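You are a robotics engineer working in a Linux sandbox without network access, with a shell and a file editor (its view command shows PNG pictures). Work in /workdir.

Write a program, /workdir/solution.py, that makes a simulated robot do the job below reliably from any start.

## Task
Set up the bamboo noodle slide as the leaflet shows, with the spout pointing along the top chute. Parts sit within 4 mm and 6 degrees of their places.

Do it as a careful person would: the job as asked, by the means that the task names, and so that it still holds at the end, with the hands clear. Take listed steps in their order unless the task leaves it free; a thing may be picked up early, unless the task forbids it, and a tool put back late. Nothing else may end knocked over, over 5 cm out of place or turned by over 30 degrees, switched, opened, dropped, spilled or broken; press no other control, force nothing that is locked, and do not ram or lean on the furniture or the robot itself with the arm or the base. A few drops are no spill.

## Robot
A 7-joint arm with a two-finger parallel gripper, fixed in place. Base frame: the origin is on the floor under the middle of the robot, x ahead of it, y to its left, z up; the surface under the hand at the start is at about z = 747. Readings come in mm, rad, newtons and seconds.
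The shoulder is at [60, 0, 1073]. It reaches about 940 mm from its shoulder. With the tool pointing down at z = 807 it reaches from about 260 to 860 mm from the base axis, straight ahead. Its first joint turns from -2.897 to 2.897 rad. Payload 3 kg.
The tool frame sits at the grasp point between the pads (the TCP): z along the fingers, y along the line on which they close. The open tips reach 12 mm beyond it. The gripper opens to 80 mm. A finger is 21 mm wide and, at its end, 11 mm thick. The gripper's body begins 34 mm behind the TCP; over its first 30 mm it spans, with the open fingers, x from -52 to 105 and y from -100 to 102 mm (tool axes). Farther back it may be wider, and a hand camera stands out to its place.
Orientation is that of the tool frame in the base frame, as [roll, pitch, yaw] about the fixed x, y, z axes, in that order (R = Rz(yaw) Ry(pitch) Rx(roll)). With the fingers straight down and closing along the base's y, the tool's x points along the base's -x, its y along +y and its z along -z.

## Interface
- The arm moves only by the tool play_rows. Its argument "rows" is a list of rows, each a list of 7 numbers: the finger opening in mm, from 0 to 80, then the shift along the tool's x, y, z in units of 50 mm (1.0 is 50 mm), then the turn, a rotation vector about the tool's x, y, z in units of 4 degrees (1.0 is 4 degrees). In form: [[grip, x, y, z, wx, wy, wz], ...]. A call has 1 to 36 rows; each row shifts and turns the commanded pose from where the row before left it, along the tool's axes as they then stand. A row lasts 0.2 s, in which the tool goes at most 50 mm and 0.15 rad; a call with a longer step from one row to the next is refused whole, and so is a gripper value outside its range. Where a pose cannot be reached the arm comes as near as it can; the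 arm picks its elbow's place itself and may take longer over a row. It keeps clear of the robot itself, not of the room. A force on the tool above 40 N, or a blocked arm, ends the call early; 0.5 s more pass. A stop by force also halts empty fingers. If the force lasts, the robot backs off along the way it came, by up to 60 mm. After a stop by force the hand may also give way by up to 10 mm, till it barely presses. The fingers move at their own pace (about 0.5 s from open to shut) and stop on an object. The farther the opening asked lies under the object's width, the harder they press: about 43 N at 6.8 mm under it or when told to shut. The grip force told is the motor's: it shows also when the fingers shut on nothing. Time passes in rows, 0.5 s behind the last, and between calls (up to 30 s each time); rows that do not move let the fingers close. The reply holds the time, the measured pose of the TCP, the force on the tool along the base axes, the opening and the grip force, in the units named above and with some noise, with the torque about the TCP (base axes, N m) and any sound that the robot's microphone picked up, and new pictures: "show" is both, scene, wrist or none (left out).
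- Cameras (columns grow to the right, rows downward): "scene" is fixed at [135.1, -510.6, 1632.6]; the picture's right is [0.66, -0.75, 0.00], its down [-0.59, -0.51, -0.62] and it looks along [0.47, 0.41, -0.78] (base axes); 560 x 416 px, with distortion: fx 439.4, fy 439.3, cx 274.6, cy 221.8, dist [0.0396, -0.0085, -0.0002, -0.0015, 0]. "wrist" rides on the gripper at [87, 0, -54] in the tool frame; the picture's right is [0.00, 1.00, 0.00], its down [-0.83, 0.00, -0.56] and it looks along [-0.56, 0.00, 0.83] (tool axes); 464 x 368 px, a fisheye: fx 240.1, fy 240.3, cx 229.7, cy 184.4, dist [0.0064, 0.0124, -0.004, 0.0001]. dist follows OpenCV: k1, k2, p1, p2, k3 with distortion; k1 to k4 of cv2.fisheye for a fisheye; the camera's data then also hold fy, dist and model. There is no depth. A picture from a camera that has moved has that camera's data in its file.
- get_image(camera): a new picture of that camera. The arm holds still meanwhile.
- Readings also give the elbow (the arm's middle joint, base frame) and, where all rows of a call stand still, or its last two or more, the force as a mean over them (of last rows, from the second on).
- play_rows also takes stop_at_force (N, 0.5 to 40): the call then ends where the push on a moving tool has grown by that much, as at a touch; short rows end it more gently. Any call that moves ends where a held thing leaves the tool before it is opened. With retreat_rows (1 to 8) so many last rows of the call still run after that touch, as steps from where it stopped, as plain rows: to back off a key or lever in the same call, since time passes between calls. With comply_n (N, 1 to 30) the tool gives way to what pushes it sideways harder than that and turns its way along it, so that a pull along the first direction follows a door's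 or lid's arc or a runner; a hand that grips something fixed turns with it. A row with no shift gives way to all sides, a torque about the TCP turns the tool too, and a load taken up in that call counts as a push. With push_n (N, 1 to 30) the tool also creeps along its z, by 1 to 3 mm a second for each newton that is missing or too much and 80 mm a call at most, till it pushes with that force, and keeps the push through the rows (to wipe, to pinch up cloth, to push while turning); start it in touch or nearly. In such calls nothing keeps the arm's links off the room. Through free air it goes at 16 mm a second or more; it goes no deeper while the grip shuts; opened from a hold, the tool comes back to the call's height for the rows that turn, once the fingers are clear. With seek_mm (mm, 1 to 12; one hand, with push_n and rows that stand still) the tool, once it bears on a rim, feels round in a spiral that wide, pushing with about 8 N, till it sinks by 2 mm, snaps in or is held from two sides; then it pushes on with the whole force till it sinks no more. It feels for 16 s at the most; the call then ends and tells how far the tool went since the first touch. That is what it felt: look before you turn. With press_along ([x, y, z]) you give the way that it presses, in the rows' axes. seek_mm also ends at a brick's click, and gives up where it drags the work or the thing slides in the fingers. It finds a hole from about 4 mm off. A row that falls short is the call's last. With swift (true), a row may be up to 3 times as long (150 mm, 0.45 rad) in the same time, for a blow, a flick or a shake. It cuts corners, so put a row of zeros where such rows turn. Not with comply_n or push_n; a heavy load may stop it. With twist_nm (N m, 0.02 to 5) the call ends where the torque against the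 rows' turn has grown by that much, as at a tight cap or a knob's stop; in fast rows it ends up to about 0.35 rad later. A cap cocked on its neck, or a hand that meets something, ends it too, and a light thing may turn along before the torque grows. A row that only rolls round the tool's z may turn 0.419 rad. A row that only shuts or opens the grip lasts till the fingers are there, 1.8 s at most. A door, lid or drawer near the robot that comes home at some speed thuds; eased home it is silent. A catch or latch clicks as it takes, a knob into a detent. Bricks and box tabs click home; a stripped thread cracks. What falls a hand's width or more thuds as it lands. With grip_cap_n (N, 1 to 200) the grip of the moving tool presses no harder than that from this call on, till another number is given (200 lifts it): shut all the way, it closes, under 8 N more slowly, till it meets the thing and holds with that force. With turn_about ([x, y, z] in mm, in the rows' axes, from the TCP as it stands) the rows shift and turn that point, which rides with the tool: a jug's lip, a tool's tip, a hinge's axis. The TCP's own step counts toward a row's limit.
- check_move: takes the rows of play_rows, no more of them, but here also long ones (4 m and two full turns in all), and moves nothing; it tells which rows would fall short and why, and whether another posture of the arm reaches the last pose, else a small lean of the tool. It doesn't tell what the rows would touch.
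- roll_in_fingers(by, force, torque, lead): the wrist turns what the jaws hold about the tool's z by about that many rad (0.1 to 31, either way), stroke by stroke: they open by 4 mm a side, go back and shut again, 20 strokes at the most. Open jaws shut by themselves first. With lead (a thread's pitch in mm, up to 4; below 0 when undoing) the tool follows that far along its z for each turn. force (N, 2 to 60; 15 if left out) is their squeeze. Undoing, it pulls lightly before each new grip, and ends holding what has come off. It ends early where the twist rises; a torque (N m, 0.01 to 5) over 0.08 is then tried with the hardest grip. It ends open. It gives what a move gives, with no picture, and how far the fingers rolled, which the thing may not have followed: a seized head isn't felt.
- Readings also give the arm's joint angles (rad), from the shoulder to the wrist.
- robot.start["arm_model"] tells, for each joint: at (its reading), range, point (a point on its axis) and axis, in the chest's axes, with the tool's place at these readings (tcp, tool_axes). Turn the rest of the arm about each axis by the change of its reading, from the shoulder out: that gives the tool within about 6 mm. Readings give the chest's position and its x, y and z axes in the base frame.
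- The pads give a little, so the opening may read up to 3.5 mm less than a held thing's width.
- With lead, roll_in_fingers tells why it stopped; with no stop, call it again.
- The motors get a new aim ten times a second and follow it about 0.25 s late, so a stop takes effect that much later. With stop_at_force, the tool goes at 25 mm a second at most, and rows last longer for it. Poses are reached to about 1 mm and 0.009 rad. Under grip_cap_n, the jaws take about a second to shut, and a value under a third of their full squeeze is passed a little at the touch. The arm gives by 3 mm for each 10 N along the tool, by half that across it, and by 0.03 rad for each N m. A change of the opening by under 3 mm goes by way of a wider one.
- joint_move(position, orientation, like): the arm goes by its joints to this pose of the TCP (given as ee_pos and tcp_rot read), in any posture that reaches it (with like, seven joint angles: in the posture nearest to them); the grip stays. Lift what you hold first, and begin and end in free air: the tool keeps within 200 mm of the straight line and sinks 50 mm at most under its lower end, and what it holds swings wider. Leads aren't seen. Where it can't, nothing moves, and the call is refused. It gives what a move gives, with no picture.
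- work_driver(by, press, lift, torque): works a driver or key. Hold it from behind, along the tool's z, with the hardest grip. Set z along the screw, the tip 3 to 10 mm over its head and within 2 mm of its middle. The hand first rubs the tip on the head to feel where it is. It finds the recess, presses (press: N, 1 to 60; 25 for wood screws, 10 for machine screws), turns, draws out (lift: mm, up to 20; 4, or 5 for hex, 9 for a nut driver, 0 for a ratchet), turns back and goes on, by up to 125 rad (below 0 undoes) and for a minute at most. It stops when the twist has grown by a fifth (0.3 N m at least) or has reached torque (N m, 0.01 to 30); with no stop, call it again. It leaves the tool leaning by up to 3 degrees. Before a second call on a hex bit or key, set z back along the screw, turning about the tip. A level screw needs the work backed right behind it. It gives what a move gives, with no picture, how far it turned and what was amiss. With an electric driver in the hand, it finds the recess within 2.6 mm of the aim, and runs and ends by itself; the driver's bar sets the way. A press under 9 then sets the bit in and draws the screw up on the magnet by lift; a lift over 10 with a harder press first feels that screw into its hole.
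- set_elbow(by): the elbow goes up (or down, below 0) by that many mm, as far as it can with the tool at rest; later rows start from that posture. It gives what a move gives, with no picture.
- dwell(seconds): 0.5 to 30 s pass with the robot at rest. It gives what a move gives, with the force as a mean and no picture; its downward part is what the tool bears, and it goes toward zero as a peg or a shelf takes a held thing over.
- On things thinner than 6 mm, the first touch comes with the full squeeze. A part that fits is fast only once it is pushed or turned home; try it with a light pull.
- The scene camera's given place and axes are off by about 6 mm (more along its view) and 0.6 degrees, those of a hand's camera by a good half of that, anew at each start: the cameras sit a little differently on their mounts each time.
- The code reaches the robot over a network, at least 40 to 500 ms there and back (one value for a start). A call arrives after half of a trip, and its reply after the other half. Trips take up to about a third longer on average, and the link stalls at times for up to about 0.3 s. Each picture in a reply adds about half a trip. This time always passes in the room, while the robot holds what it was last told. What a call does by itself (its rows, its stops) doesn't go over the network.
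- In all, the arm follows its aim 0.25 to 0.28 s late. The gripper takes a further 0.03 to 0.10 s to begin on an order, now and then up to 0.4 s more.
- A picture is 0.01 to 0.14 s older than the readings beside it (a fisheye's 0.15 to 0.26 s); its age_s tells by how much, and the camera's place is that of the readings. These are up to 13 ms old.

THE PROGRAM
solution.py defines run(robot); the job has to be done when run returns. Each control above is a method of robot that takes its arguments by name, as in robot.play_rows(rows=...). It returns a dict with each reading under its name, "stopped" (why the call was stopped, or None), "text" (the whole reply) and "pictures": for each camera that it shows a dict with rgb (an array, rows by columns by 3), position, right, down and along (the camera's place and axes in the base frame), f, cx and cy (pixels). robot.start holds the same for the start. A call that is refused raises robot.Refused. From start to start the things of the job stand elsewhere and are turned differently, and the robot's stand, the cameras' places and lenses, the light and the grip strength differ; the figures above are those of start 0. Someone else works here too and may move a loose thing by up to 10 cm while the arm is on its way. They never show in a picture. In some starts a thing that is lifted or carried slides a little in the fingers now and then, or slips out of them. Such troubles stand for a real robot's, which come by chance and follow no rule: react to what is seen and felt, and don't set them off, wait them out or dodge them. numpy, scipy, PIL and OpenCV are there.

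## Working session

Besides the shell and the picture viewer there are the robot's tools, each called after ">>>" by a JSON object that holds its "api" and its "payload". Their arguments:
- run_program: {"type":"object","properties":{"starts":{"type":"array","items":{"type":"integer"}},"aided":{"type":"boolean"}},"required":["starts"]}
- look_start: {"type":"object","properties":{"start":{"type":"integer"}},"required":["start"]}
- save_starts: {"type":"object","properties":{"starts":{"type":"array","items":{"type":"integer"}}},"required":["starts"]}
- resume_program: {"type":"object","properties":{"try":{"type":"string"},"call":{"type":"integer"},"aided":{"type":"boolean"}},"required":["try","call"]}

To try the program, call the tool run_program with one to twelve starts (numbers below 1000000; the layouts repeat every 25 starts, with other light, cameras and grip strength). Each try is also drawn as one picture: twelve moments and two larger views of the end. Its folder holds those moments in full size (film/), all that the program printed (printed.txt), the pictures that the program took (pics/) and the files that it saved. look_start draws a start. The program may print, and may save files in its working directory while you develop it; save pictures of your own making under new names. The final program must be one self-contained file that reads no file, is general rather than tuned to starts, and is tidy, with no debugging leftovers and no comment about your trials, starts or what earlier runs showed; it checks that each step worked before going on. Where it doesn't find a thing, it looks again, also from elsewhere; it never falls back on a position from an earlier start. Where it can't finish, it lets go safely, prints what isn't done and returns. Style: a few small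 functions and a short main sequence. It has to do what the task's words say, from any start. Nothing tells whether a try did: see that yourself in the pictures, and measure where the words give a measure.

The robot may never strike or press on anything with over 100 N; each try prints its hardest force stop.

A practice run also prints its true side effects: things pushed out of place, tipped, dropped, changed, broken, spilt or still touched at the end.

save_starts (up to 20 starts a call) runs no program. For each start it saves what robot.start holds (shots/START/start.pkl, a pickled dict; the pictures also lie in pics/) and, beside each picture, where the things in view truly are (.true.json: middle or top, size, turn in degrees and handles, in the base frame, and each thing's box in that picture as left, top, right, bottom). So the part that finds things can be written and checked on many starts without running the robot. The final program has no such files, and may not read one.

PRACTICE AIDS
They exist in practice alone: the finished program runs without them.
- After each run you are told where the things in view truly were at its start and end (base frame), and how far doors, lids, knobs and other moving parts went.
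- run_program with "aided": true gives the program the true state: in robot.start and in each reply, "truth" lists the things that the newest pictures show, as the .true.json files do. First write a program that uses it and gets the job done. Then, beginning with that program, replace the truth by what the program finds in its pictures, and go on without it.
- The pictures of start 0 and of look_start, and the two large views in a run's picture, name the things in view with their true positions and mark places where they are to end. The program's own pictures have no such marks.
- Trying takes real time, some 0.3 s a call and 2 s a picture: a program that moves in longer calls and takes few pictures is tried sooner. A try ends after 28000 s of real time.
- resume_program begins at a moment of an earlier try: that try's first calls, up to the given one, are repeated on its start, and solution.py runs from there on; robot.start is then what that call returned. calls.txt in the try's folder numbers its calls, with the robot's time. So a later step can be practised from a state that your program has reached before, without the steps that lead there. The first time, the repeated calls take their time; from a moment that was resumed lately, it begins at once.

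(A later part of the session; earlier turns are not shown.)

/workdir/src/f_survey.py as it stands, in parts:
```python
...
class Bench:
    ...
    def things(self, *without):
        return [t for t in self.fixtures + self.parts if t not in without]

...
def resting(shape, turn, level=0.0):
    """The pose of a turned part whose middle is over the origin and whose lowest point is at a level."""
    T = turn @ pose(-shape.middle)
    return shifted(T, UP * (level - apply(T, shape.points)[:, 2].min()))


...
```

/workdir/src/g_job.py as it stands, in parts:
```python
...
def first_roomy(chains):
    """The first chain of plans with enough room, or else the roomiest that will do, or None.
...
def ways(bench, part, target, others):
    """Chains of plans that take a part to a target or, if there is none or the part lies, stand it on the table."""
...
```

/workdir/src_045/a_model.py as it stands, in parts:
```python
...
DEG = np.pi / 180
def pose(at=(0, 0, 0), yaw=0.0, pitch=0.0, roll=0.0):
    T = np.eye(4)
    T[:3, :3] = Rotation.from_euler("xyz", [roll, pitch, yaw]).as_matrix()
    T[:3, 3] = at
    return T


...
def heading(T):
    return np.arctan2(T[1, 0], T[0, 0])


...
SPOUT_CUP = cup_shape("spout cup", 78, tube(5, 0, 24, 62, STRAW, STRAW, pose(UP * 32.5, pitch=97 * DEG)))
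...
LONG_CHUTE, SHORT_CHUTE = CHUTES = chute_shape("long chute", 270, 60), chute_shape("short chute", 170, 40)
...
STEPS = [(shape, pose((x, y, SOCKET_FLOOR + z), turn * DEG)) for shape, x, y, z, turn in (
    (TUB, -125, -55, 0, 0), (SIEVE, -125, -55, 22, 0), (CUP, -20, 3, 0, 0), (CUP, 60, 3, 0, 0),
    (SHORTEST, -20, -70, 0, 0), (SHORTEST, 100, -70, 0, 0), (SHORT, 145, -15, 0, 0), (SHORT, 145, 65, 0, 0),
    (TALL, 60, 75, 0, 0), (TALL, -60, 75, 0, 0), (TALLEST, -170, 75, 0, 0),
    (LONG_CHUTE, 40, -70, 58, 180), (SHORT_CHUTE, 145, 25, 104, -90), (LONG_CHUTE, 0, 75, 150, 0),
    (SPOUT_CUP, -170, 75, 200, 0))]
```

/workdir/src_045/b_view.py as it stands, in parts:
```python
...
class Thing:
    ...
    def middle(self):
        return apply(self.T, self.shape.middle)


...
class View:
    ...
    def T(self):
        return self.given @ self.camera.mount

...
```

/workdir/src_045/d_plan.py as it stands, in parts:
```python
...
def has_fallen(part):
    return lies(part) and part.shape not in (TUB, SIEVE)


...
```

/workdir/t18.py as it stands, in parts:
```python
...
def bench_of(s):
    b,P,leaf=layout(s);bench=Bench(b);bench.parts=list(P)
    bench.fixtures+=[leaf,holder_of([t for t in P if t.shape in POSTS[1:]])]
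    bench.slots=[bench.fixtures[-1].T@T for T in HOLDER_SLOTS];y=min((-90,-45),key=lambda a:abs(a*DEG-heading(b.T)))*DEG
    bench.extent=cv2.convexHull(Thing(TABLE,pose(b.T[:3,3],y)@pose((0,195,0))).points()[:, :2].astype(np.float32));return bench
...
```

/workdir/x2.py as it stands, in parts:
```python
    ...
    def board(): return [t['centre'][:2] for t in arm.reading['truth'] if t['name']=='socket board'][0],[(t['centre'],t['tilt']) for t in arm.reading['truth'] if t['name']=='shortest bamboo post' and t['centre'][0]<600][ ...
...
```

>>> {"api": "run_program", "payload": {"starts": [252,253,254,255,256,257,258,259,260,261]}}

```text
start 252: the program ran to its end; ended at 658 s after 267 calls; force stops 0; side effects: none; picture: runs/045_start252/film.png
truly, at the start (base frame, mm): socket board middle [371.0, 442.0, 760.0], turned -45.0 degrees; shortest bamboo post middle [581.0, 569.0, 782.0], turned 149.0 degrees; shortest bamboo post middle [526.0, 687.0, 782.0], turned -28.0 degrees; short bamboo post middle [496.0, 567.0, 809.0], turned -45.0 degrees; short bamboo post middle [615.0, 448.0, 809.0], turned -45.0 degrees; tall bamboo post middle [378.0, 686.0, 832.0], turned -45.0 degrees; tall bamboo post middle [536.0, 527.0, 832.0], turned -45.0 degrees; tallest bamboo post middle [457.0, 607.0, 857.0], turned -45.0 degrees; long bamboo chute middle [261.0, 706.0, 777.0], turned -134.0 degrees; short bamboo chute middle [66.0, 682.0, 776.0], turned 39.0 degrees; long bamboo chute middle [28.0, 799.0, 777.0], turned 51.0 degrees; bamboo dipping cup middle [823.0, 265.0, 774.0], turned 2.0 degrees; bamboo dipping cup middle [769.0, 138.0, 774.0], turned -169.0 degrees; bamboo spout cup middle [726.0, 372.0, 786.0], turned -49.0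 degrees; small cedar tub middle [552.0, 178.0, 772.0], turned 159.0 degrees; woven noodle sieve middle [638.0, 304.0, 768.0], turned -35.0 degrees
truly, at the end (base frame, mm): socket board middle [371.0, 442.0, 760.0], turned -45.0 degrees; short bamboo post middle [519.0, 386.0, 813.0], turned -84.0 degrees; short bamboo post middle [463.0, 329.0, 813.0], turned -45.0 degrees; tall bamboo post middle [467.0, 453.0, 836.0], turned -63.0 degrees; tall bamboo post middle [382.0, 537.0, 836.0], turned -83.0 degrees; tallest bamboo post middle [304.0, 615.0, 861.0], turned -35.0 degrees; long bamboo chute middle [425.0, 495.0, 935.0], turned -45.0 degrees; short bamboo chute middle [492.0, 357.0, 888.0], turned -135.0 degrees; long bamboo chute middle [350.0, 365.0, 843.0], turned 135.0 degrees; bamboo dipping cup middle [360.0, 457.0, 782.0], turned 103.0 degrees; bamboo dipping cup middle [416.0, 401.0, 782.0], turned -109.0 degrees; bamboo spout cup middle [317.0, 602.0, 994.0], turned -44.0 degrees; small cedar tub middle [244.0, 492.0, 780.0], turned -150.0 degrees; woven noodle sieve middle [244.0, 491.0, 798.0], turned 6.0 degrees; post holder middle [496.0, 567.0, 757.0], turned -45.0 degrees
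Trying again: the short chute isn't where it was
The slide is set up.

start 253: the program ran to its end; ended at 744 s after 264 calls; force stops 0; side effects: none; picture: runs/045_start253/film.png
truly, at the start (base frame, mm): socket board middle [559.0, 165.0, 760.0], turned -88.0 degrees; shortest bamboo post middle [748.0, 382.0, 782.0], turned -16.0 degrees; shortest bamboo post middle [776.0, -125.0, 782.0], turned -43.0 degrees; short bamboo post middle [742.0, 136.0, 809.0], turned -94.0 degrees; short bamboo post middle [729.0, -32.0, 809.0], turned -94.0 degrees; tall bamboo post middle [755.0, 303.0, 832.0], turned -94.0 degrees; tall bamboo post middle [738.0, 80.0, 832.0], turned -94.0 degrees; tallest bamboo post middle [747.0, 191.0, 857.0], turned -94.0 degrees; long bamboo chute middle [563.0, 435.0, 777.0], turned -2.0 degrees; short bamboo chute middle [632.0, 657.0, 776.0], turned -27.0 degrees; long bamboo chute middle [650.0, 547.0, 777.0], turned 179.0 degrees; bamboo dipping cup middle [532.0, -283.0, 774.0], turned -152.0 degrees; bamboo dipping cup middle [455.0, -267.0, 774.0], turned 83.0 degrees; bamboo spout cup middle [699.0, -367.0, 786.0], turned -96.0 degrees; small cedar tub middle [486.0, -138.0, 772.0], turned -60.0 degrees; woven noodle sieve middle [671.0, -164.0, 768.0], turned -100.0 degrees
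truly, at the end (base frame, mm): socket board middle [559.0, 165.0, 760.0], turned -88.0 degrees; short bamboo post middle [630.0, 22.0, 813.0], turned 135.0 degrees; short bamboo post middle [550.0, 20.0, 813.0], turned -124.0 degrees; tall bamboo post middle [632.0, 228.0, 836.0], turned -95.0 degrees; tall bamboo post middle [637.0, 108.0, 836.0], turned -85.0 degrees; tallest bamboo post middle [627.0, 337.0, 861.0], turned -74.0 degrees; long bamboo chute middle [635.0, 167.0, 935.0], turned -88.0 degrees; short bamboo chute middle [590.0, 20.0, 888.0], turned -178.0 degrees; long bamboo chute middle [492.0, 122.0, 843.0], turned 92.0 degrees; bamboo dipping cup middle [561.0, 185.0, 782.0], turned -141.0 degrees; bamboo dipping cup middle [564.0, 104.0, 782.0], turned 154.0 degrees; bamboo spout cup middle [628.0, 318.0, 994.0], turned -88.0 degrees; small cedar tub middle [500.0, 287.0, 780.0], turned -10.0 degrees; woven noodle sieve middle [500.0, 286.0, 798.0], turned -60.0 degrees; post holder middle [742.0, 136.0, 757.0], turned -94.0 degrees
The slide is set up.

start 254: the program ran to its end; ended at 624 s after 246 calls; force stops 0; side effects: none; picture: runs/045_start254/film.png
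truly, at the start (base frame, mm): socket board middle [270.0, 405.0, 760.0], turned -45.0 degrees; shortest bamboo post middle [447.0, 596.0, 782.0], turned 40.0 degrees; shortest bamboo post middle [624.0, 331.0, 782.0], turned -133.0 degrees; short bamboo post middle [390.0, 532.0, 809.0], turned -45.0 degrees; short bamboo post middle [509.0, 413.0, 809.0], turned -45.0 degrees; tall bamboo post middle [272.0, 651.0, 832.0], turned -45.0 degrees; tall bamboo post middle [430.0, 492.0, 832.0], turned -45.0 degrees; tallest bamboo post middle [351.0, 571.0, 857.0], turned -45.0 degrees; long bamboo chute middle [87.0, 617.0, 777.0], turned 38.0 degrees; short bamboo chute middle [312.0, 810.0, 776.0], turned 125.0 degrees; long bamboo chute middle [0.0, 690.0, 777.0], turned -128.0 degrees; bamboo dipping cup middle [722.0, 205.0, 774.0], turned 46.0 degrees; bamboo dipping cup middle [627.0, 119.0, 774.0], turned 3.0 degrees; bamboo spout cup middle [558.0, 23.0, 786.0], turned -130.0 degrees; small cedar tub middle [429.0, 125.0, 772.0], turned -56.0 degrees; woven noodle sieve middle [571.0, 257.0, 768.0], turned -46.0 degrees
truly, at the end (base frame, mm): socket board middle [270.0, 405.0, 760.0], turned -45.0 degrees; shortest bamboo post middle [292.0, 284.0, 790.0], turned 20.0 degrees; shortest bamboo post middle [207.0, 369.0, 790.0], turned -73.0 degrees; short bamboo post middle [419.0, 348.0, 813.0], turned -86.0 degrees; short bamboo post middle [362.0, 291.0, 813.0], turned -5.0 degrees; tall bamboo post middle [366.0, 415.0, 836.0], turned -66.0 degrees; tall bamboo post middle [281.0, 500.0, 836.0], turned -55.0 degrees; tallest bamboo post middle [203.0, 578.0, 861.0], turned -34.0 degrees; long bamboo chute middle [324.0, 457.0, 935.0], turned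 -45.0 degrees; short bamboo chute middle [391.0, 319.0, 888.0], turned -135.0 degrees; long bamboo chute middle [249.0, 328.0, 843.0], turned 135.0 degrees; bamboo dipping cup middle [259.0, 420.0, 782.0], turned 56.0 degrees; bamboo dipping cup middle [315.0, 363.0, 782.0], turned 63.0 degrees; bamboo spout cup middle [216.0, 564.0, 994.0], turned -46.0 degrees; small cedar tub middle [145.0, 455.0, 780.0], turned 4.0 degrees; woven noodle sieve middle [144.0, 454.0, 798.0], turned 4.0 degrees
The slide is set up.

start 255: the program ran to its end; ended at 1740 s after 603 calls; force stops 0; side effects: none; picture: runs/045_start255/film.png
truly, at the start (base frame, mm): socket board middle [251.0, 416.0, 760.0], turned -42.0 degrees; shortest bamboo post middle [347.0, 726.0, 782.0], turned -105.0 degrees; shortest bamboo post middle [717.0, 212.0, 782.0], turned 65.0 degrees; short bamboo post middle [413.0, 547.0, 809.0], turned -44.0 degrees; short bamboo post middle [533.0, 430.0, 809.0], turned -44.0 degrees; tall bamboo post middle [293.0, 665.0, 832.0], turned -44.0 degrees; tall bamboo post middle [453.0, 508.0, 832.0], turned -44.0 degrees; tallest bamboo post middle [373.0, 586.0, 857.0], turned -44.0 degrees; long bamboo chute middle [98.0, 610.0, 777.0], turned 45.0 degrees; short bamboo chute middle [-6.0, 655.0, 776.0], turned -129.0 degrees; long bamboo chute middle [-68.0, 757.0, 777.0], turned -138.0 degrees; bamboo dipping cup middle [620.0, 158.0, 774.0], turned 117.0 degrees; bamboo dipping cup middle [670.0, 336.0, 774.0], turned 43.0 degrees; bamboo spout cup middle [584.0, 49.0, 786.0], turned -6.0 degrees; small cedar tub middle [428.0, 144.0, 772.0], turned -67.0 degrees; woven noodle sieve middle [552.0, 280.0, 768.0], turned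 -36.0 degrees
truly, at the end (base frame, mm): socket board middle [251.0, 416.0, 760.0], turned -42.0 degrees; short bamboo post middle [401.0, 366.0, 813.0], turned -84.0 degrees; short bamboo post middle [348.0, 307.0, 813.0], turned -8.0 degrees; tall bamboo post middle [345.0, 431.0, 836.0], turned -54.0 degrees; tall bamboo post middle [257.0, 511.0, 836.0], turned -34.0 degrees; tallest bamboo post middle [176.0, 586.0, 861.0], turned -24.0 degrees; long bamboo chute middle [623.0, 262.0, 777.0], turned 31.0 degrees; short bamboo chute middle [557.0, 278.0, 776.0], turned -149.0 degrees; long bamboo chute middle [233.0, 337.0, 843.0], turned 138.0 degrees; bamboo dipping cup middle [298.0, 378.0, 782.0], turned 44.0 degrees; bamboo dipping cup middle [239.0, 431.0, 782.0], turned 44.0 degrees; bamboo spout cup middle [584.0, 49.0, 786.0], turned -6.0 degrees; small cedar tub middle [123.0, 459.0, 780.0], turned 12.0 degrees; woven noodle sieve middle [122.0, 460.0, 798.0], turned 14.0 degrees; leaflet middle [712.0, 518.0, 880.0], turned -43.0 degrees; post holder middle [413.0, 547.0, 757.0], turned -44.0 degrees
Trying again: the tub isn't where it was
Trying again: stopped in row 8: the held thing left the tool; the commanded pose is now the measured one
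Trying again: stopped in row 7: the held thing left the tool; the commanded pose is now the measured one
Trying again: stopped in row 5: the held thing left the tool; the commanded pose is now the measured one
Trying again: stopped in row 11: the held thing left the tool; the commanded pose is now the measured one
Trying again: the short chute isn't between the fingers
Trying again: stopped in row 9: the force on the tool changed by as much as was asked; the commanded pose now lies on the row's line, as far along as the tool got
Trying again: the short chute isn't between the fingers
Trying again: the short chute isn't between the fingers
Trying again: stopped in row 9: the force on the tool changed by as much as was asked; the commanded pose now lies on the row's line, as far along as the tool got
Trying again: the short chute isn't between the fingers
Trying again: the short chute isn't between the fingers
Trying again: the short chute isn't between the fingers
Trying again: the short chute isn't between the fingers
Trying again: the short chute isn't between the fingers
Trying again: the short chute isn't between the fingers
Trying again: the short chute isn't between the fingers
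Trying again: the short chute isn't between the fingers
Trying again: the short chute isn't between the fingers
Trying again: the short chute isn't between the fingers
Trying again: the short chute isn't between the fingers
Stopped: no headway. Not set up: short chute, long chute, spout cup.

start 256: the program ran to its end; ended at 629 s after 267 calls; force stops 0; side effects: none; picture: runs/045_start256/film.png
truly, at the start (base frame, mm): socket board middle [378.0, 367.0, 760.0], turned -45.0 degrees; shortest bamboo post middle [308.0, 632.0, 782.0], turned 164.0 degrees; shortest bamboo post middle [581.0, 573.0, 782.0], turned -92.0 degrees; short bamboo post middle [496.0, 496.0, 809.0], turned -45.0 degrees; short bamboo post middle [615.0, 378.0, 809.0], turned -45.0 degrees; tall bamboo post middle [378.0, 615.0, 832.0], turned -45.0 degrees; tall bamboo post middle [536.0, 457.0, 832.0], turned -45.0 degrees; tallest bamboo post middle [457.0, 536.0, 857.0], turned -45.0 degrees; long bamboo chute middle [85.0, 815.0, 777.0], turned 51.0 degrees; short bamboo chute middle [123.0, 558.0, 776.0], turned -162.0 degrees; long bamboo chute middle [71.0, 680.0, 777.0], turned -133.0 degrees; bamboo dipping cup middle [637.0, 65.0, 774.0], turned 120.0 degrees; bamboo dipping cup middle [727.0, 295.0, 774.0], turned -147.0 degrees; bamboo spout cup middle [777.0, 183.0, 786.0], turned -42.0 degrees; small cedar tub middle [508.0, 109.0, 772.0], turned -47.0 degrees; woven noodle sieve middle [649.0, 229.0, 768.0], turned -44.0 degrees
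truly, at the end (base frame, mm): socket board middle [378.0, 367.0, 760.0], turned -45.0 degrees; shortest bamboo post middle [314.0, 332.0, 790.0], turned 34.0 degrees; shortest bamboo post middle [399.0, 247.0, 790.0], turned -174.0 degrees; short bamboo post middle [526.0, 309.0, 813.0], turned -95.0 degrees; short bamboo post middle [469.0, 253.0, 813.0], turned -15.0 degrees; tall bamboo post middle [474.0, 377.0, 836.0], turned -57.0 degrees; tall bamboo post middle [389.0, 463.0, 836.0], turned -6.0 degrees; tallest bamboo post middle [312.0, 541.0, 861.0], turned -37.0 degrees; long bamboo chute middle [356.0, 290.0, 843.0], turned 135.0 degrees; short bamboo chute middle [498.0, 281.0, 888.0], turned -135.0 degrees; long bamboo chute middle [432.0, 420.0, 935.0], turned -45.0 degrees; bamboo dipping cup middle [423.0, 326.0, 782.0], turned 138.0 degrees; bamboo dipping cup middle [367.0, 383.0, 782.0], turned 173.0 degrees; bamboo spout cup middle [325.0, 527.0, 994.0], turned -45.0 degrees; small cedar tub middle [251.0, 417.0, 780.0], turned 3.0 degrees; woven noodle sieve middle [251.0, 417.0, 798.0], turned 14.0 degrees
Trying again: stopped in row 8: the held thing left the tool; the commanded pose is now the measured one
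The slide is set up.

start 257: the program ran to its end; ended at 1524 s after 600 calls; force stops 0; side effects: none; picture: runs/045_start257/film.png
truly, at the start (base frame, mm): socket board middle [370.0, 456.0, 760.0], turned -47.0 degrees; shortest bamboo post middle [580.0, 671.0, 782.0], turned 98.0 degrees; shortest bamboo post middle [483.0, 678.0, 782.0], turned 105.0 degrees; short bamboo post middle [496.0, 567.0, 809.0], turned -45.0 degrees; short bamboo post middle [615.0, 448.0, 809.0], turned -45.0 degrees; tall bamboo post middle [378.0, 686.0, 832.0], turned -45.0 degrees; tall bamboo post middle [536.0, 527.0, 832.0], turned -45.0 degrees; tallest bamboo post middle [457.0, 607.0, 857.0], turned -45.0 degrees; long bamboo chute middle [200.0, 646.0, 777.0], turned 48.0 degrees; short bamboo chute middle [141.0, 700.0, 776.0], turned -137.0 degrees; long bamboo chute middle [39.0, 797.0, 777.0], turned -168.0 degrees; bamboo dipping cup middle [662.0, 136.0, 774.0], turned 139.0 degrees; bamboo dipping cup middle [741.0, 118.0, 774.0], turned -134.0 degrees; bamboo spout cup middle [803.0, 200.0, 786.0], turned -47.0 degrees; small cedar tub middle [519.0, 173.0, 772.0], turned 73.0 degrees; woven noodle sieve middle [638.0, 282.0, 768.0], turned 17.0 degrees
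truly, at the end (base frame, mm): socket board middle [370.0, 456.0, 760.0], turned -47.0 degrees; shortest bamboo post middle [386.0, 336.0, 790.0], turned -152.0 degrees; shortest bamboo post middle [305.0, 423.0, 790.0], turned 94.0 degrees; short bamboo post middle [516.0, 394.0, 813.0], turned -84.0 degrees; short bamboo post middle [458.0, 340.0, 813.0], turned -44.0 degrees; tall bamboo post middle [465.0, 464.0, 836.0], turned -53.0 degrees; tall bamboo post middle [384.0, 551.0, 836.0], turned -33.0 degrees; tallest bamboo post middle [309.0, 632.0, 861.0], turned -25.0 degrees; long bamboo chute middle [642.0, 162.0, 772.0], turned 164.0 degrees; short bamboo chute middle [487.0, 368.0, 888.0], turned -137.0 degrees; long bamboo chute middle [346.0, 380.0, 843.0], turned 133.0 degrees; bamboo dipping cup middle [359.0, 473.0, 782.0], turned 153.0 degrees; bamboo dipping cup middle [413.0, 413.0, 782.0], turned -73.0 degrees; bamboo spout cup middle [-1.0, 767.0, 786.0], turned 47.0 degrees; small cedar tub middle [245.0, 510.0, 780.0], turned 122.0 degrees; woven noodle sieve middle [245.0, 510.0, 798.0], turned 59.0 degrees
Trying again: the dipping cup isn't where it was
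Trying again: the long chute doesn't stand as planned
Trying again: stopped in row 13: the held thing left the tool; the commanded pose is now the measured one
Stopped: no headway. Not set up: long chute, spout cup.

start 258: the program ran to its end; ended at 947 s after 322 calls; force stops 0; side effects: none; picture: runs/045_start258/film.png
truly, at the start (base frame, mm): socket board middle [364.0, 444.0, 760.0], turned -47.0 degrees; shortest bamboo post middle [498.0, 705.0, 782.0], turned 165.0 degrees; shortest bamboo post middle [559.0, 627.0, 782.0], turned 164.0 degrees; short bamboo post middle [474.0, 579.0, 809.0], turned -45.0 degrees; short bamboo post middle [592.0, 460.0, 809.0], turned -45.0 degrees; tall bamboo post middle [356.0, 699.0, 832.0], turned -45.0 degrees; tall bamboo post middle [513.0, 540.0, 832.0], turned -45.0 degrees; tallest bamboo post middle [434.0, 619.0, 857.0], turned -45.0 degrees; long bamboo chute middle [192.0, 635.0, 777.0], turned 46.0 degrees; short bamboo chute middle [73.0, 700.0, 776.0], turned 37.0 degrees; long bamboo chute middle [31.0, 843.0, 777.0], turned -149.0 degrees; bamboo dipping cup middle [585.0, 108.0, 774.0], turned -56.0 degrees; bamboo dipping cup middle [773.0, 105.0, 774.0], turned -44.0 degrees; bamboo spout cup middle [791.0, 224.0, 786.0], turned -33.0 degrees; small cedar tub middle [516.0, 197.0, 772.0], turned 128.0 degrees; woven noodle sieve middle [645.0, 288.0, 768.0], turned -123.0 degrees
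truly, at the end (base frame, mm): socket board middle [364.0, 444.0, 760.0], turned -47.0 degrees; shortest bamboo post middle [299.0, 411.0, 790.0], turned 20.0 degrees; shortest bamboo post middle [380.0, 322.0, 790.0], turned -14.0 degrees; short bamboo post middle [510.0, 382.0, 813.0], turned 175.0 degrees; short bamboo post middle [451.0, 327.0, 813.0], turned -5.0 degrees; tall bamboo post middle [460.0, 451.0, 836.0], turned -70.0 degrees; tall bamboo post middle [379.0, 539.0, 836.0], turned -24.0 degrees; tallest bamboo post middle [304.0, 620.0, 861.0], turned -30.0 degrees; long bamboo chute middle [420.0, 494.0, 935.0], turned -48.0 degrees; short bamboo chute middle [481.0, 354.0, 888.0], turned -137.0 degrees; long bamboo chute middle [340.0, 366.0, 843.0], turned 132.0 degrees; bamboo dipping cup middle [407.0, 401.0, 782.0], turned 4.0 degrees; bamboo dipping cup middle [353.0, 460.0, 782.0], turned -98.0 degrees; bamboo spout cup middle [317.0, 606.0, 994.0], turned -48.0 degrees; small cedar tub middle [239.0, 499.0, 780.0], turned 177.0 degrees; woven noodle sieve middle [240.0, 499.0, 798.0], turned -82.0 degrees
Trying again: stopped in row 16: the held thing left the tool; the commanded pose is now the measured one
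Trying again: stopped in row 4: the held thing left the tool; the commanded pose is now the measured one
Trying again: the short chute isn't where it was
The slide is set up.

start 259: the program ran to its end; ended at 736 s after 291 calls; force stops 0; side effects: none; picture: runs/045_start259/film.png
truly, at the start (base frame, mm): socket board middle [436.0, 441.0, 760.0], turned -42.0 degrees; shortest bamboo post middle [386.0, 798.0, 782.0], turned 90.0 degrees; shortest bamboo post middle [604.0, 635.0, 782.0], turned -17.0 degrees; short bamboo post middle [567.0, 567.0, 809.0], turned -45.0 degrees; short bamboo post middle [686.0, 448.0, 809.0], turned -45.0 degrees; tall bamboo post middle [448.0, 686.0, 832.0], turned -45.0 degrees; tall bamboo post middle [607.0, 527.0, 832.0], turned -45.0 degrees; tallest bamboo post middle [528.0, 607.0, 857.0], turned -45.0 degrees; long bamboo chute middle [274.0, 645.0, 777.0], turned 45.0 degrees; short bamboo chute middle [230.0, 701.0, 776.0], turned -131.0 degrees; long bamboo chute middle [178.0, 812.0, 777.0], turned 48.0 degrees; bamboo dipping cup middle [725.0, 24.0, 774.0], turned -94.0 degrees; bamboo dipping cup middle [824.0, 84.0, 774.0], turned -165.0 degrees; bamboo spout cup middle [806.0, 242.0, 786.0], turned 30.0 degrees; small cedar tub middle [625.0, 173.0, 772.0], turned 102.0 degrees; woven noodle sieve middle [711.0, 301.0, 768.0], turned -45.0 degrees
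truly, at the end (base frame, mm): socket board middle [436.0, 441.0, 760.0], turned -42.0 degrees; shortest bamboo post middle [374.0, 403.0, 790.0], turned -163.0 degrees; shortest bamboo post middle [463.0, 322.0, 790.0], turned 163.0 degrees; short bamboo post middle [587.0, 391.0, 813.0], turned -55.0 degrees; short bamboo post middle [534.0, 332.0, 813.0], turned -4.0 degrees; tall bamboo post middle [442.0, 537.0, 836.0], turned -64.0 degrees; tall bamboo post middle [531.0, 456.0, 836.0], turned -43.0 degrees; tallest bamboo post middle [361.0, 611.0, 861.0], turned -34.0 degrees; long bamboo chute middle [487.0, 496.0, 935.0], turned -42.0 degrees; short bamboo chute middle [560.0, 361.0, 888.0], turned -133.0 degrees; long bamboo chute middle [418.0, 363.0, 843.0], turned 138.0 degrees; bamboo dipping cup middle [482.0, 402.0, 782.0], turned -73.0 degrees; bamboo dipping cup middle [424.0, 456.0, 782.0], turned -144.0 degrees; bamboo spout cup middle [374.0, 598.0, 994.0], turned -42.0 degrees; small cedar tub middle [308.0, 485.0, 780.0], turned 171.0 degrees; woven noodle sieve middle [307.0, 485.0, 798.0], turned -12.0 degrees
Trying again: the tub isn't where it was
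The slide is set up.

start 260: the program ran to its end; ended at 724 s after 275 calls; force stops 0; side effects: none; picture: runs/045_start260/film.png
truly, at the start (base frame, mm): socket board middle [355.0, 444.0, 760.0], turned -41.0 degrees; shortest bamboo post middle [426.0, 735.0, 782.0], turned 122.0 degrees; shortest bamboo post middle [623.0, 590.0, 782.0], turned 135.0 degrees; short bamboo post middle [497.0, 560.0, 809.0], turned -44.0 degrees; short bamboo post middle [617.0, 442.0, 809.0], turned -44.0 degrees; tall bamboo post middle [377.0, 677.0, 832.0], turned -44.0 degrees; tall bamboo post middle [537.0, 521.0, 832.0], turned -44.0 degrees; tallest bamboo post middle [457.0, 599.0, 857.0], turned -44.0 degrees; long bamboo chute middle [187.0, 642.0, 777.0], turned 48.0 degrees; short bamboo chute middle [77.0, 793.0, 776.0], turned 28.0 degrees; long bamboo chute middle [152.0, 719.0, 777.0], turned -132.0 degrees; bamboo dipping cup middle [762.0, 324.0, 774.0], turned 47.0 degrees; bamboo dipping cup middle [632.0, 33.0, 774.0], turned 41.0 degrees; bamboo spout cup middle [541.0, 217.0, 786.0], turned 72.0 degrees; small cedar tub middle [782.0, 136.0, 772.0], turned 118.0 degrees; woven noodle sieve middle [643.0, 291.0, 768.0], turned -41.0 degrees
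truly, at the end (base frame, mm): socket board middle [355.0, 444.0, 760.0], turned -41.0 degrees; shortest bamboo post middle [384.0, 326.0, 790.0], turned -138.0 degrees; shortest bamboo post middle [294.0, 405.0, 790.0], turned 5.0 degrees; short bamboo post middle [507.0, 398.0, 813.0], turned -103.0 degrees; short bamboo post middle [453.0, 337.0, 813.0], turned -14.0 degrees; tall bamboo post middle [359.0, 540.0, 836.0], turned -42.0 degrees; tall bamboo post middle [449.0, 461.0, 836.0], turned -43.0 degrees; tallest bamboo post middle [277.0, 613.0, 861.0], turned -32.0 degrees; long bamboo chute middle [405.0, 501.0, 935.0], turned -41.0 degrees; short bamboo chute middle [480.0, 367.0, 888.0], turned -131.0 degrees; long bamboo chute middle [338.0, 366.0, 843.0], turned 139.0 degrees; bamboo dipping cup middle [342.0, 459.0, 782.0], turned 48.0 degrees; bamboo dipping cup middle [403.0, 406.0, 782.0], turned 121.0 degrees; bamboo spout cup middle [291.0, 601.0, 994.0], turned -41.0 degrees; small cedar tub middle [226.0, 485.0, 780.0], turned 179.0 degrees; woven noodle sieve middle [225.0, 485.0, 798.0], turned 1.0 degrees
The slide is set up.

start 261: the program ran to its end; ended at 676 s after 286 calls; force stops 0; side effects: none; picture: runs/045_start261/film.png
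truly, at the start (base frame, mm): socket board middle [317.0, 389.0, 760.0], turned -45.0 degrees; shortest bamboo post middle [360.0, 789.0, 782.0], turned 176.0 degrees; shortest bamboo post middle [522.0, 566.0, 782.0], turned -168.0 degrees; short bamboo post middle [450.0, 520.0, 809.0], turned -49.0 degrees; short bamboo post middle [560.0, 393.0, 809.0], turned -49.0 degrees; tall bamboo post middle [339.0, 646.0, 832.0], turned -49.0 degrees; tall bamboo post middle [486.0, 477.0, 832.0], turned -49.0 degrees; tallest bamboo post middle [413.0, 562.0, 857.0], turned -49.0 degrees; long bamboo chute middle [153.0, 609.0, 777.0], turned 46.0 degrees; short bamboo chute middle [87.0, 655.0, 776.0], turned -139.0 degrees; long bamboo chute middle [77.0, 843.0, 777.0], turned -108.0 degrees; bamboo dipping cup middle [649.0, -32.0, 774.0], turned -16.0 degrees; bamboo dipping cup middle [653.0, 116.0, 774.0], turned -104.0 degrees; bamboo spout cup middle [744.0, 205.0, 786.0], turned 98.0 degrees; small cedar tub middle [506.0, 164.0, 772.0], turned 14.0 degrees; woven noodle sieve middle [655.0, 344.0, 768.0], turned -45.0 degrees
truly, at the end (base frame, mm): socket board middle [317.0, 389.0, 760.0], turned -45.0 degrees; shortest bamboo post middle [253.0, 354.0, 790.0], turned -17.0 degrees; shortest bamboo post middle [339.0, 269.0, 790.0], turned 173.0 degrees; short bamboo post middle [465.0, 333.0, 813.0], turned -98.0 degrees; short bamboo post middle [409.0, 277.0, 813.0], turned -19.0 degrees; tall bamboo post middle [412.0, 400.0, 836.0], turned -67.0 degrees; tall bamboo post middle [327.0, 485.0, 836.0], turned -47.0 degrees; tallest bamboo post middle [249.0, 562.0, 861.0], turned -29.0 degrees; long bamboo chute middle [369.0, 443.0, 935.0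], turned -45.0 degrees; short bamboo chute middle [438.0, 304.0, 888.0], turned -135.0 degrees; long bamboo chute middle [296.0, 311.0, 843.0], turned 135.0 degrees; bamboo dipping cup middle [361.0, 348.0, 782.0], turned 64.0 degrees; bamboo dipping cup middle [305.0, 404.0, 782.0], turned -84.0 degrees; bamboo spout cup middle [263.0, 549.0, 994.0], turned -45.0 degrees; small cedar tub middle [190.0, 438.0, 780.0], turned 57.0 degrees; woven noodle sieve middle [191.0, 438.0, 798.0], turned 16.0 degrees
Trying again: stopped in row 7: the held thing left the tool; the commanded pose is now the measured one
Trying again: stopped in row 7: the held thing left the tool; the commanded pose is now the measured one
The slide is set up.
```

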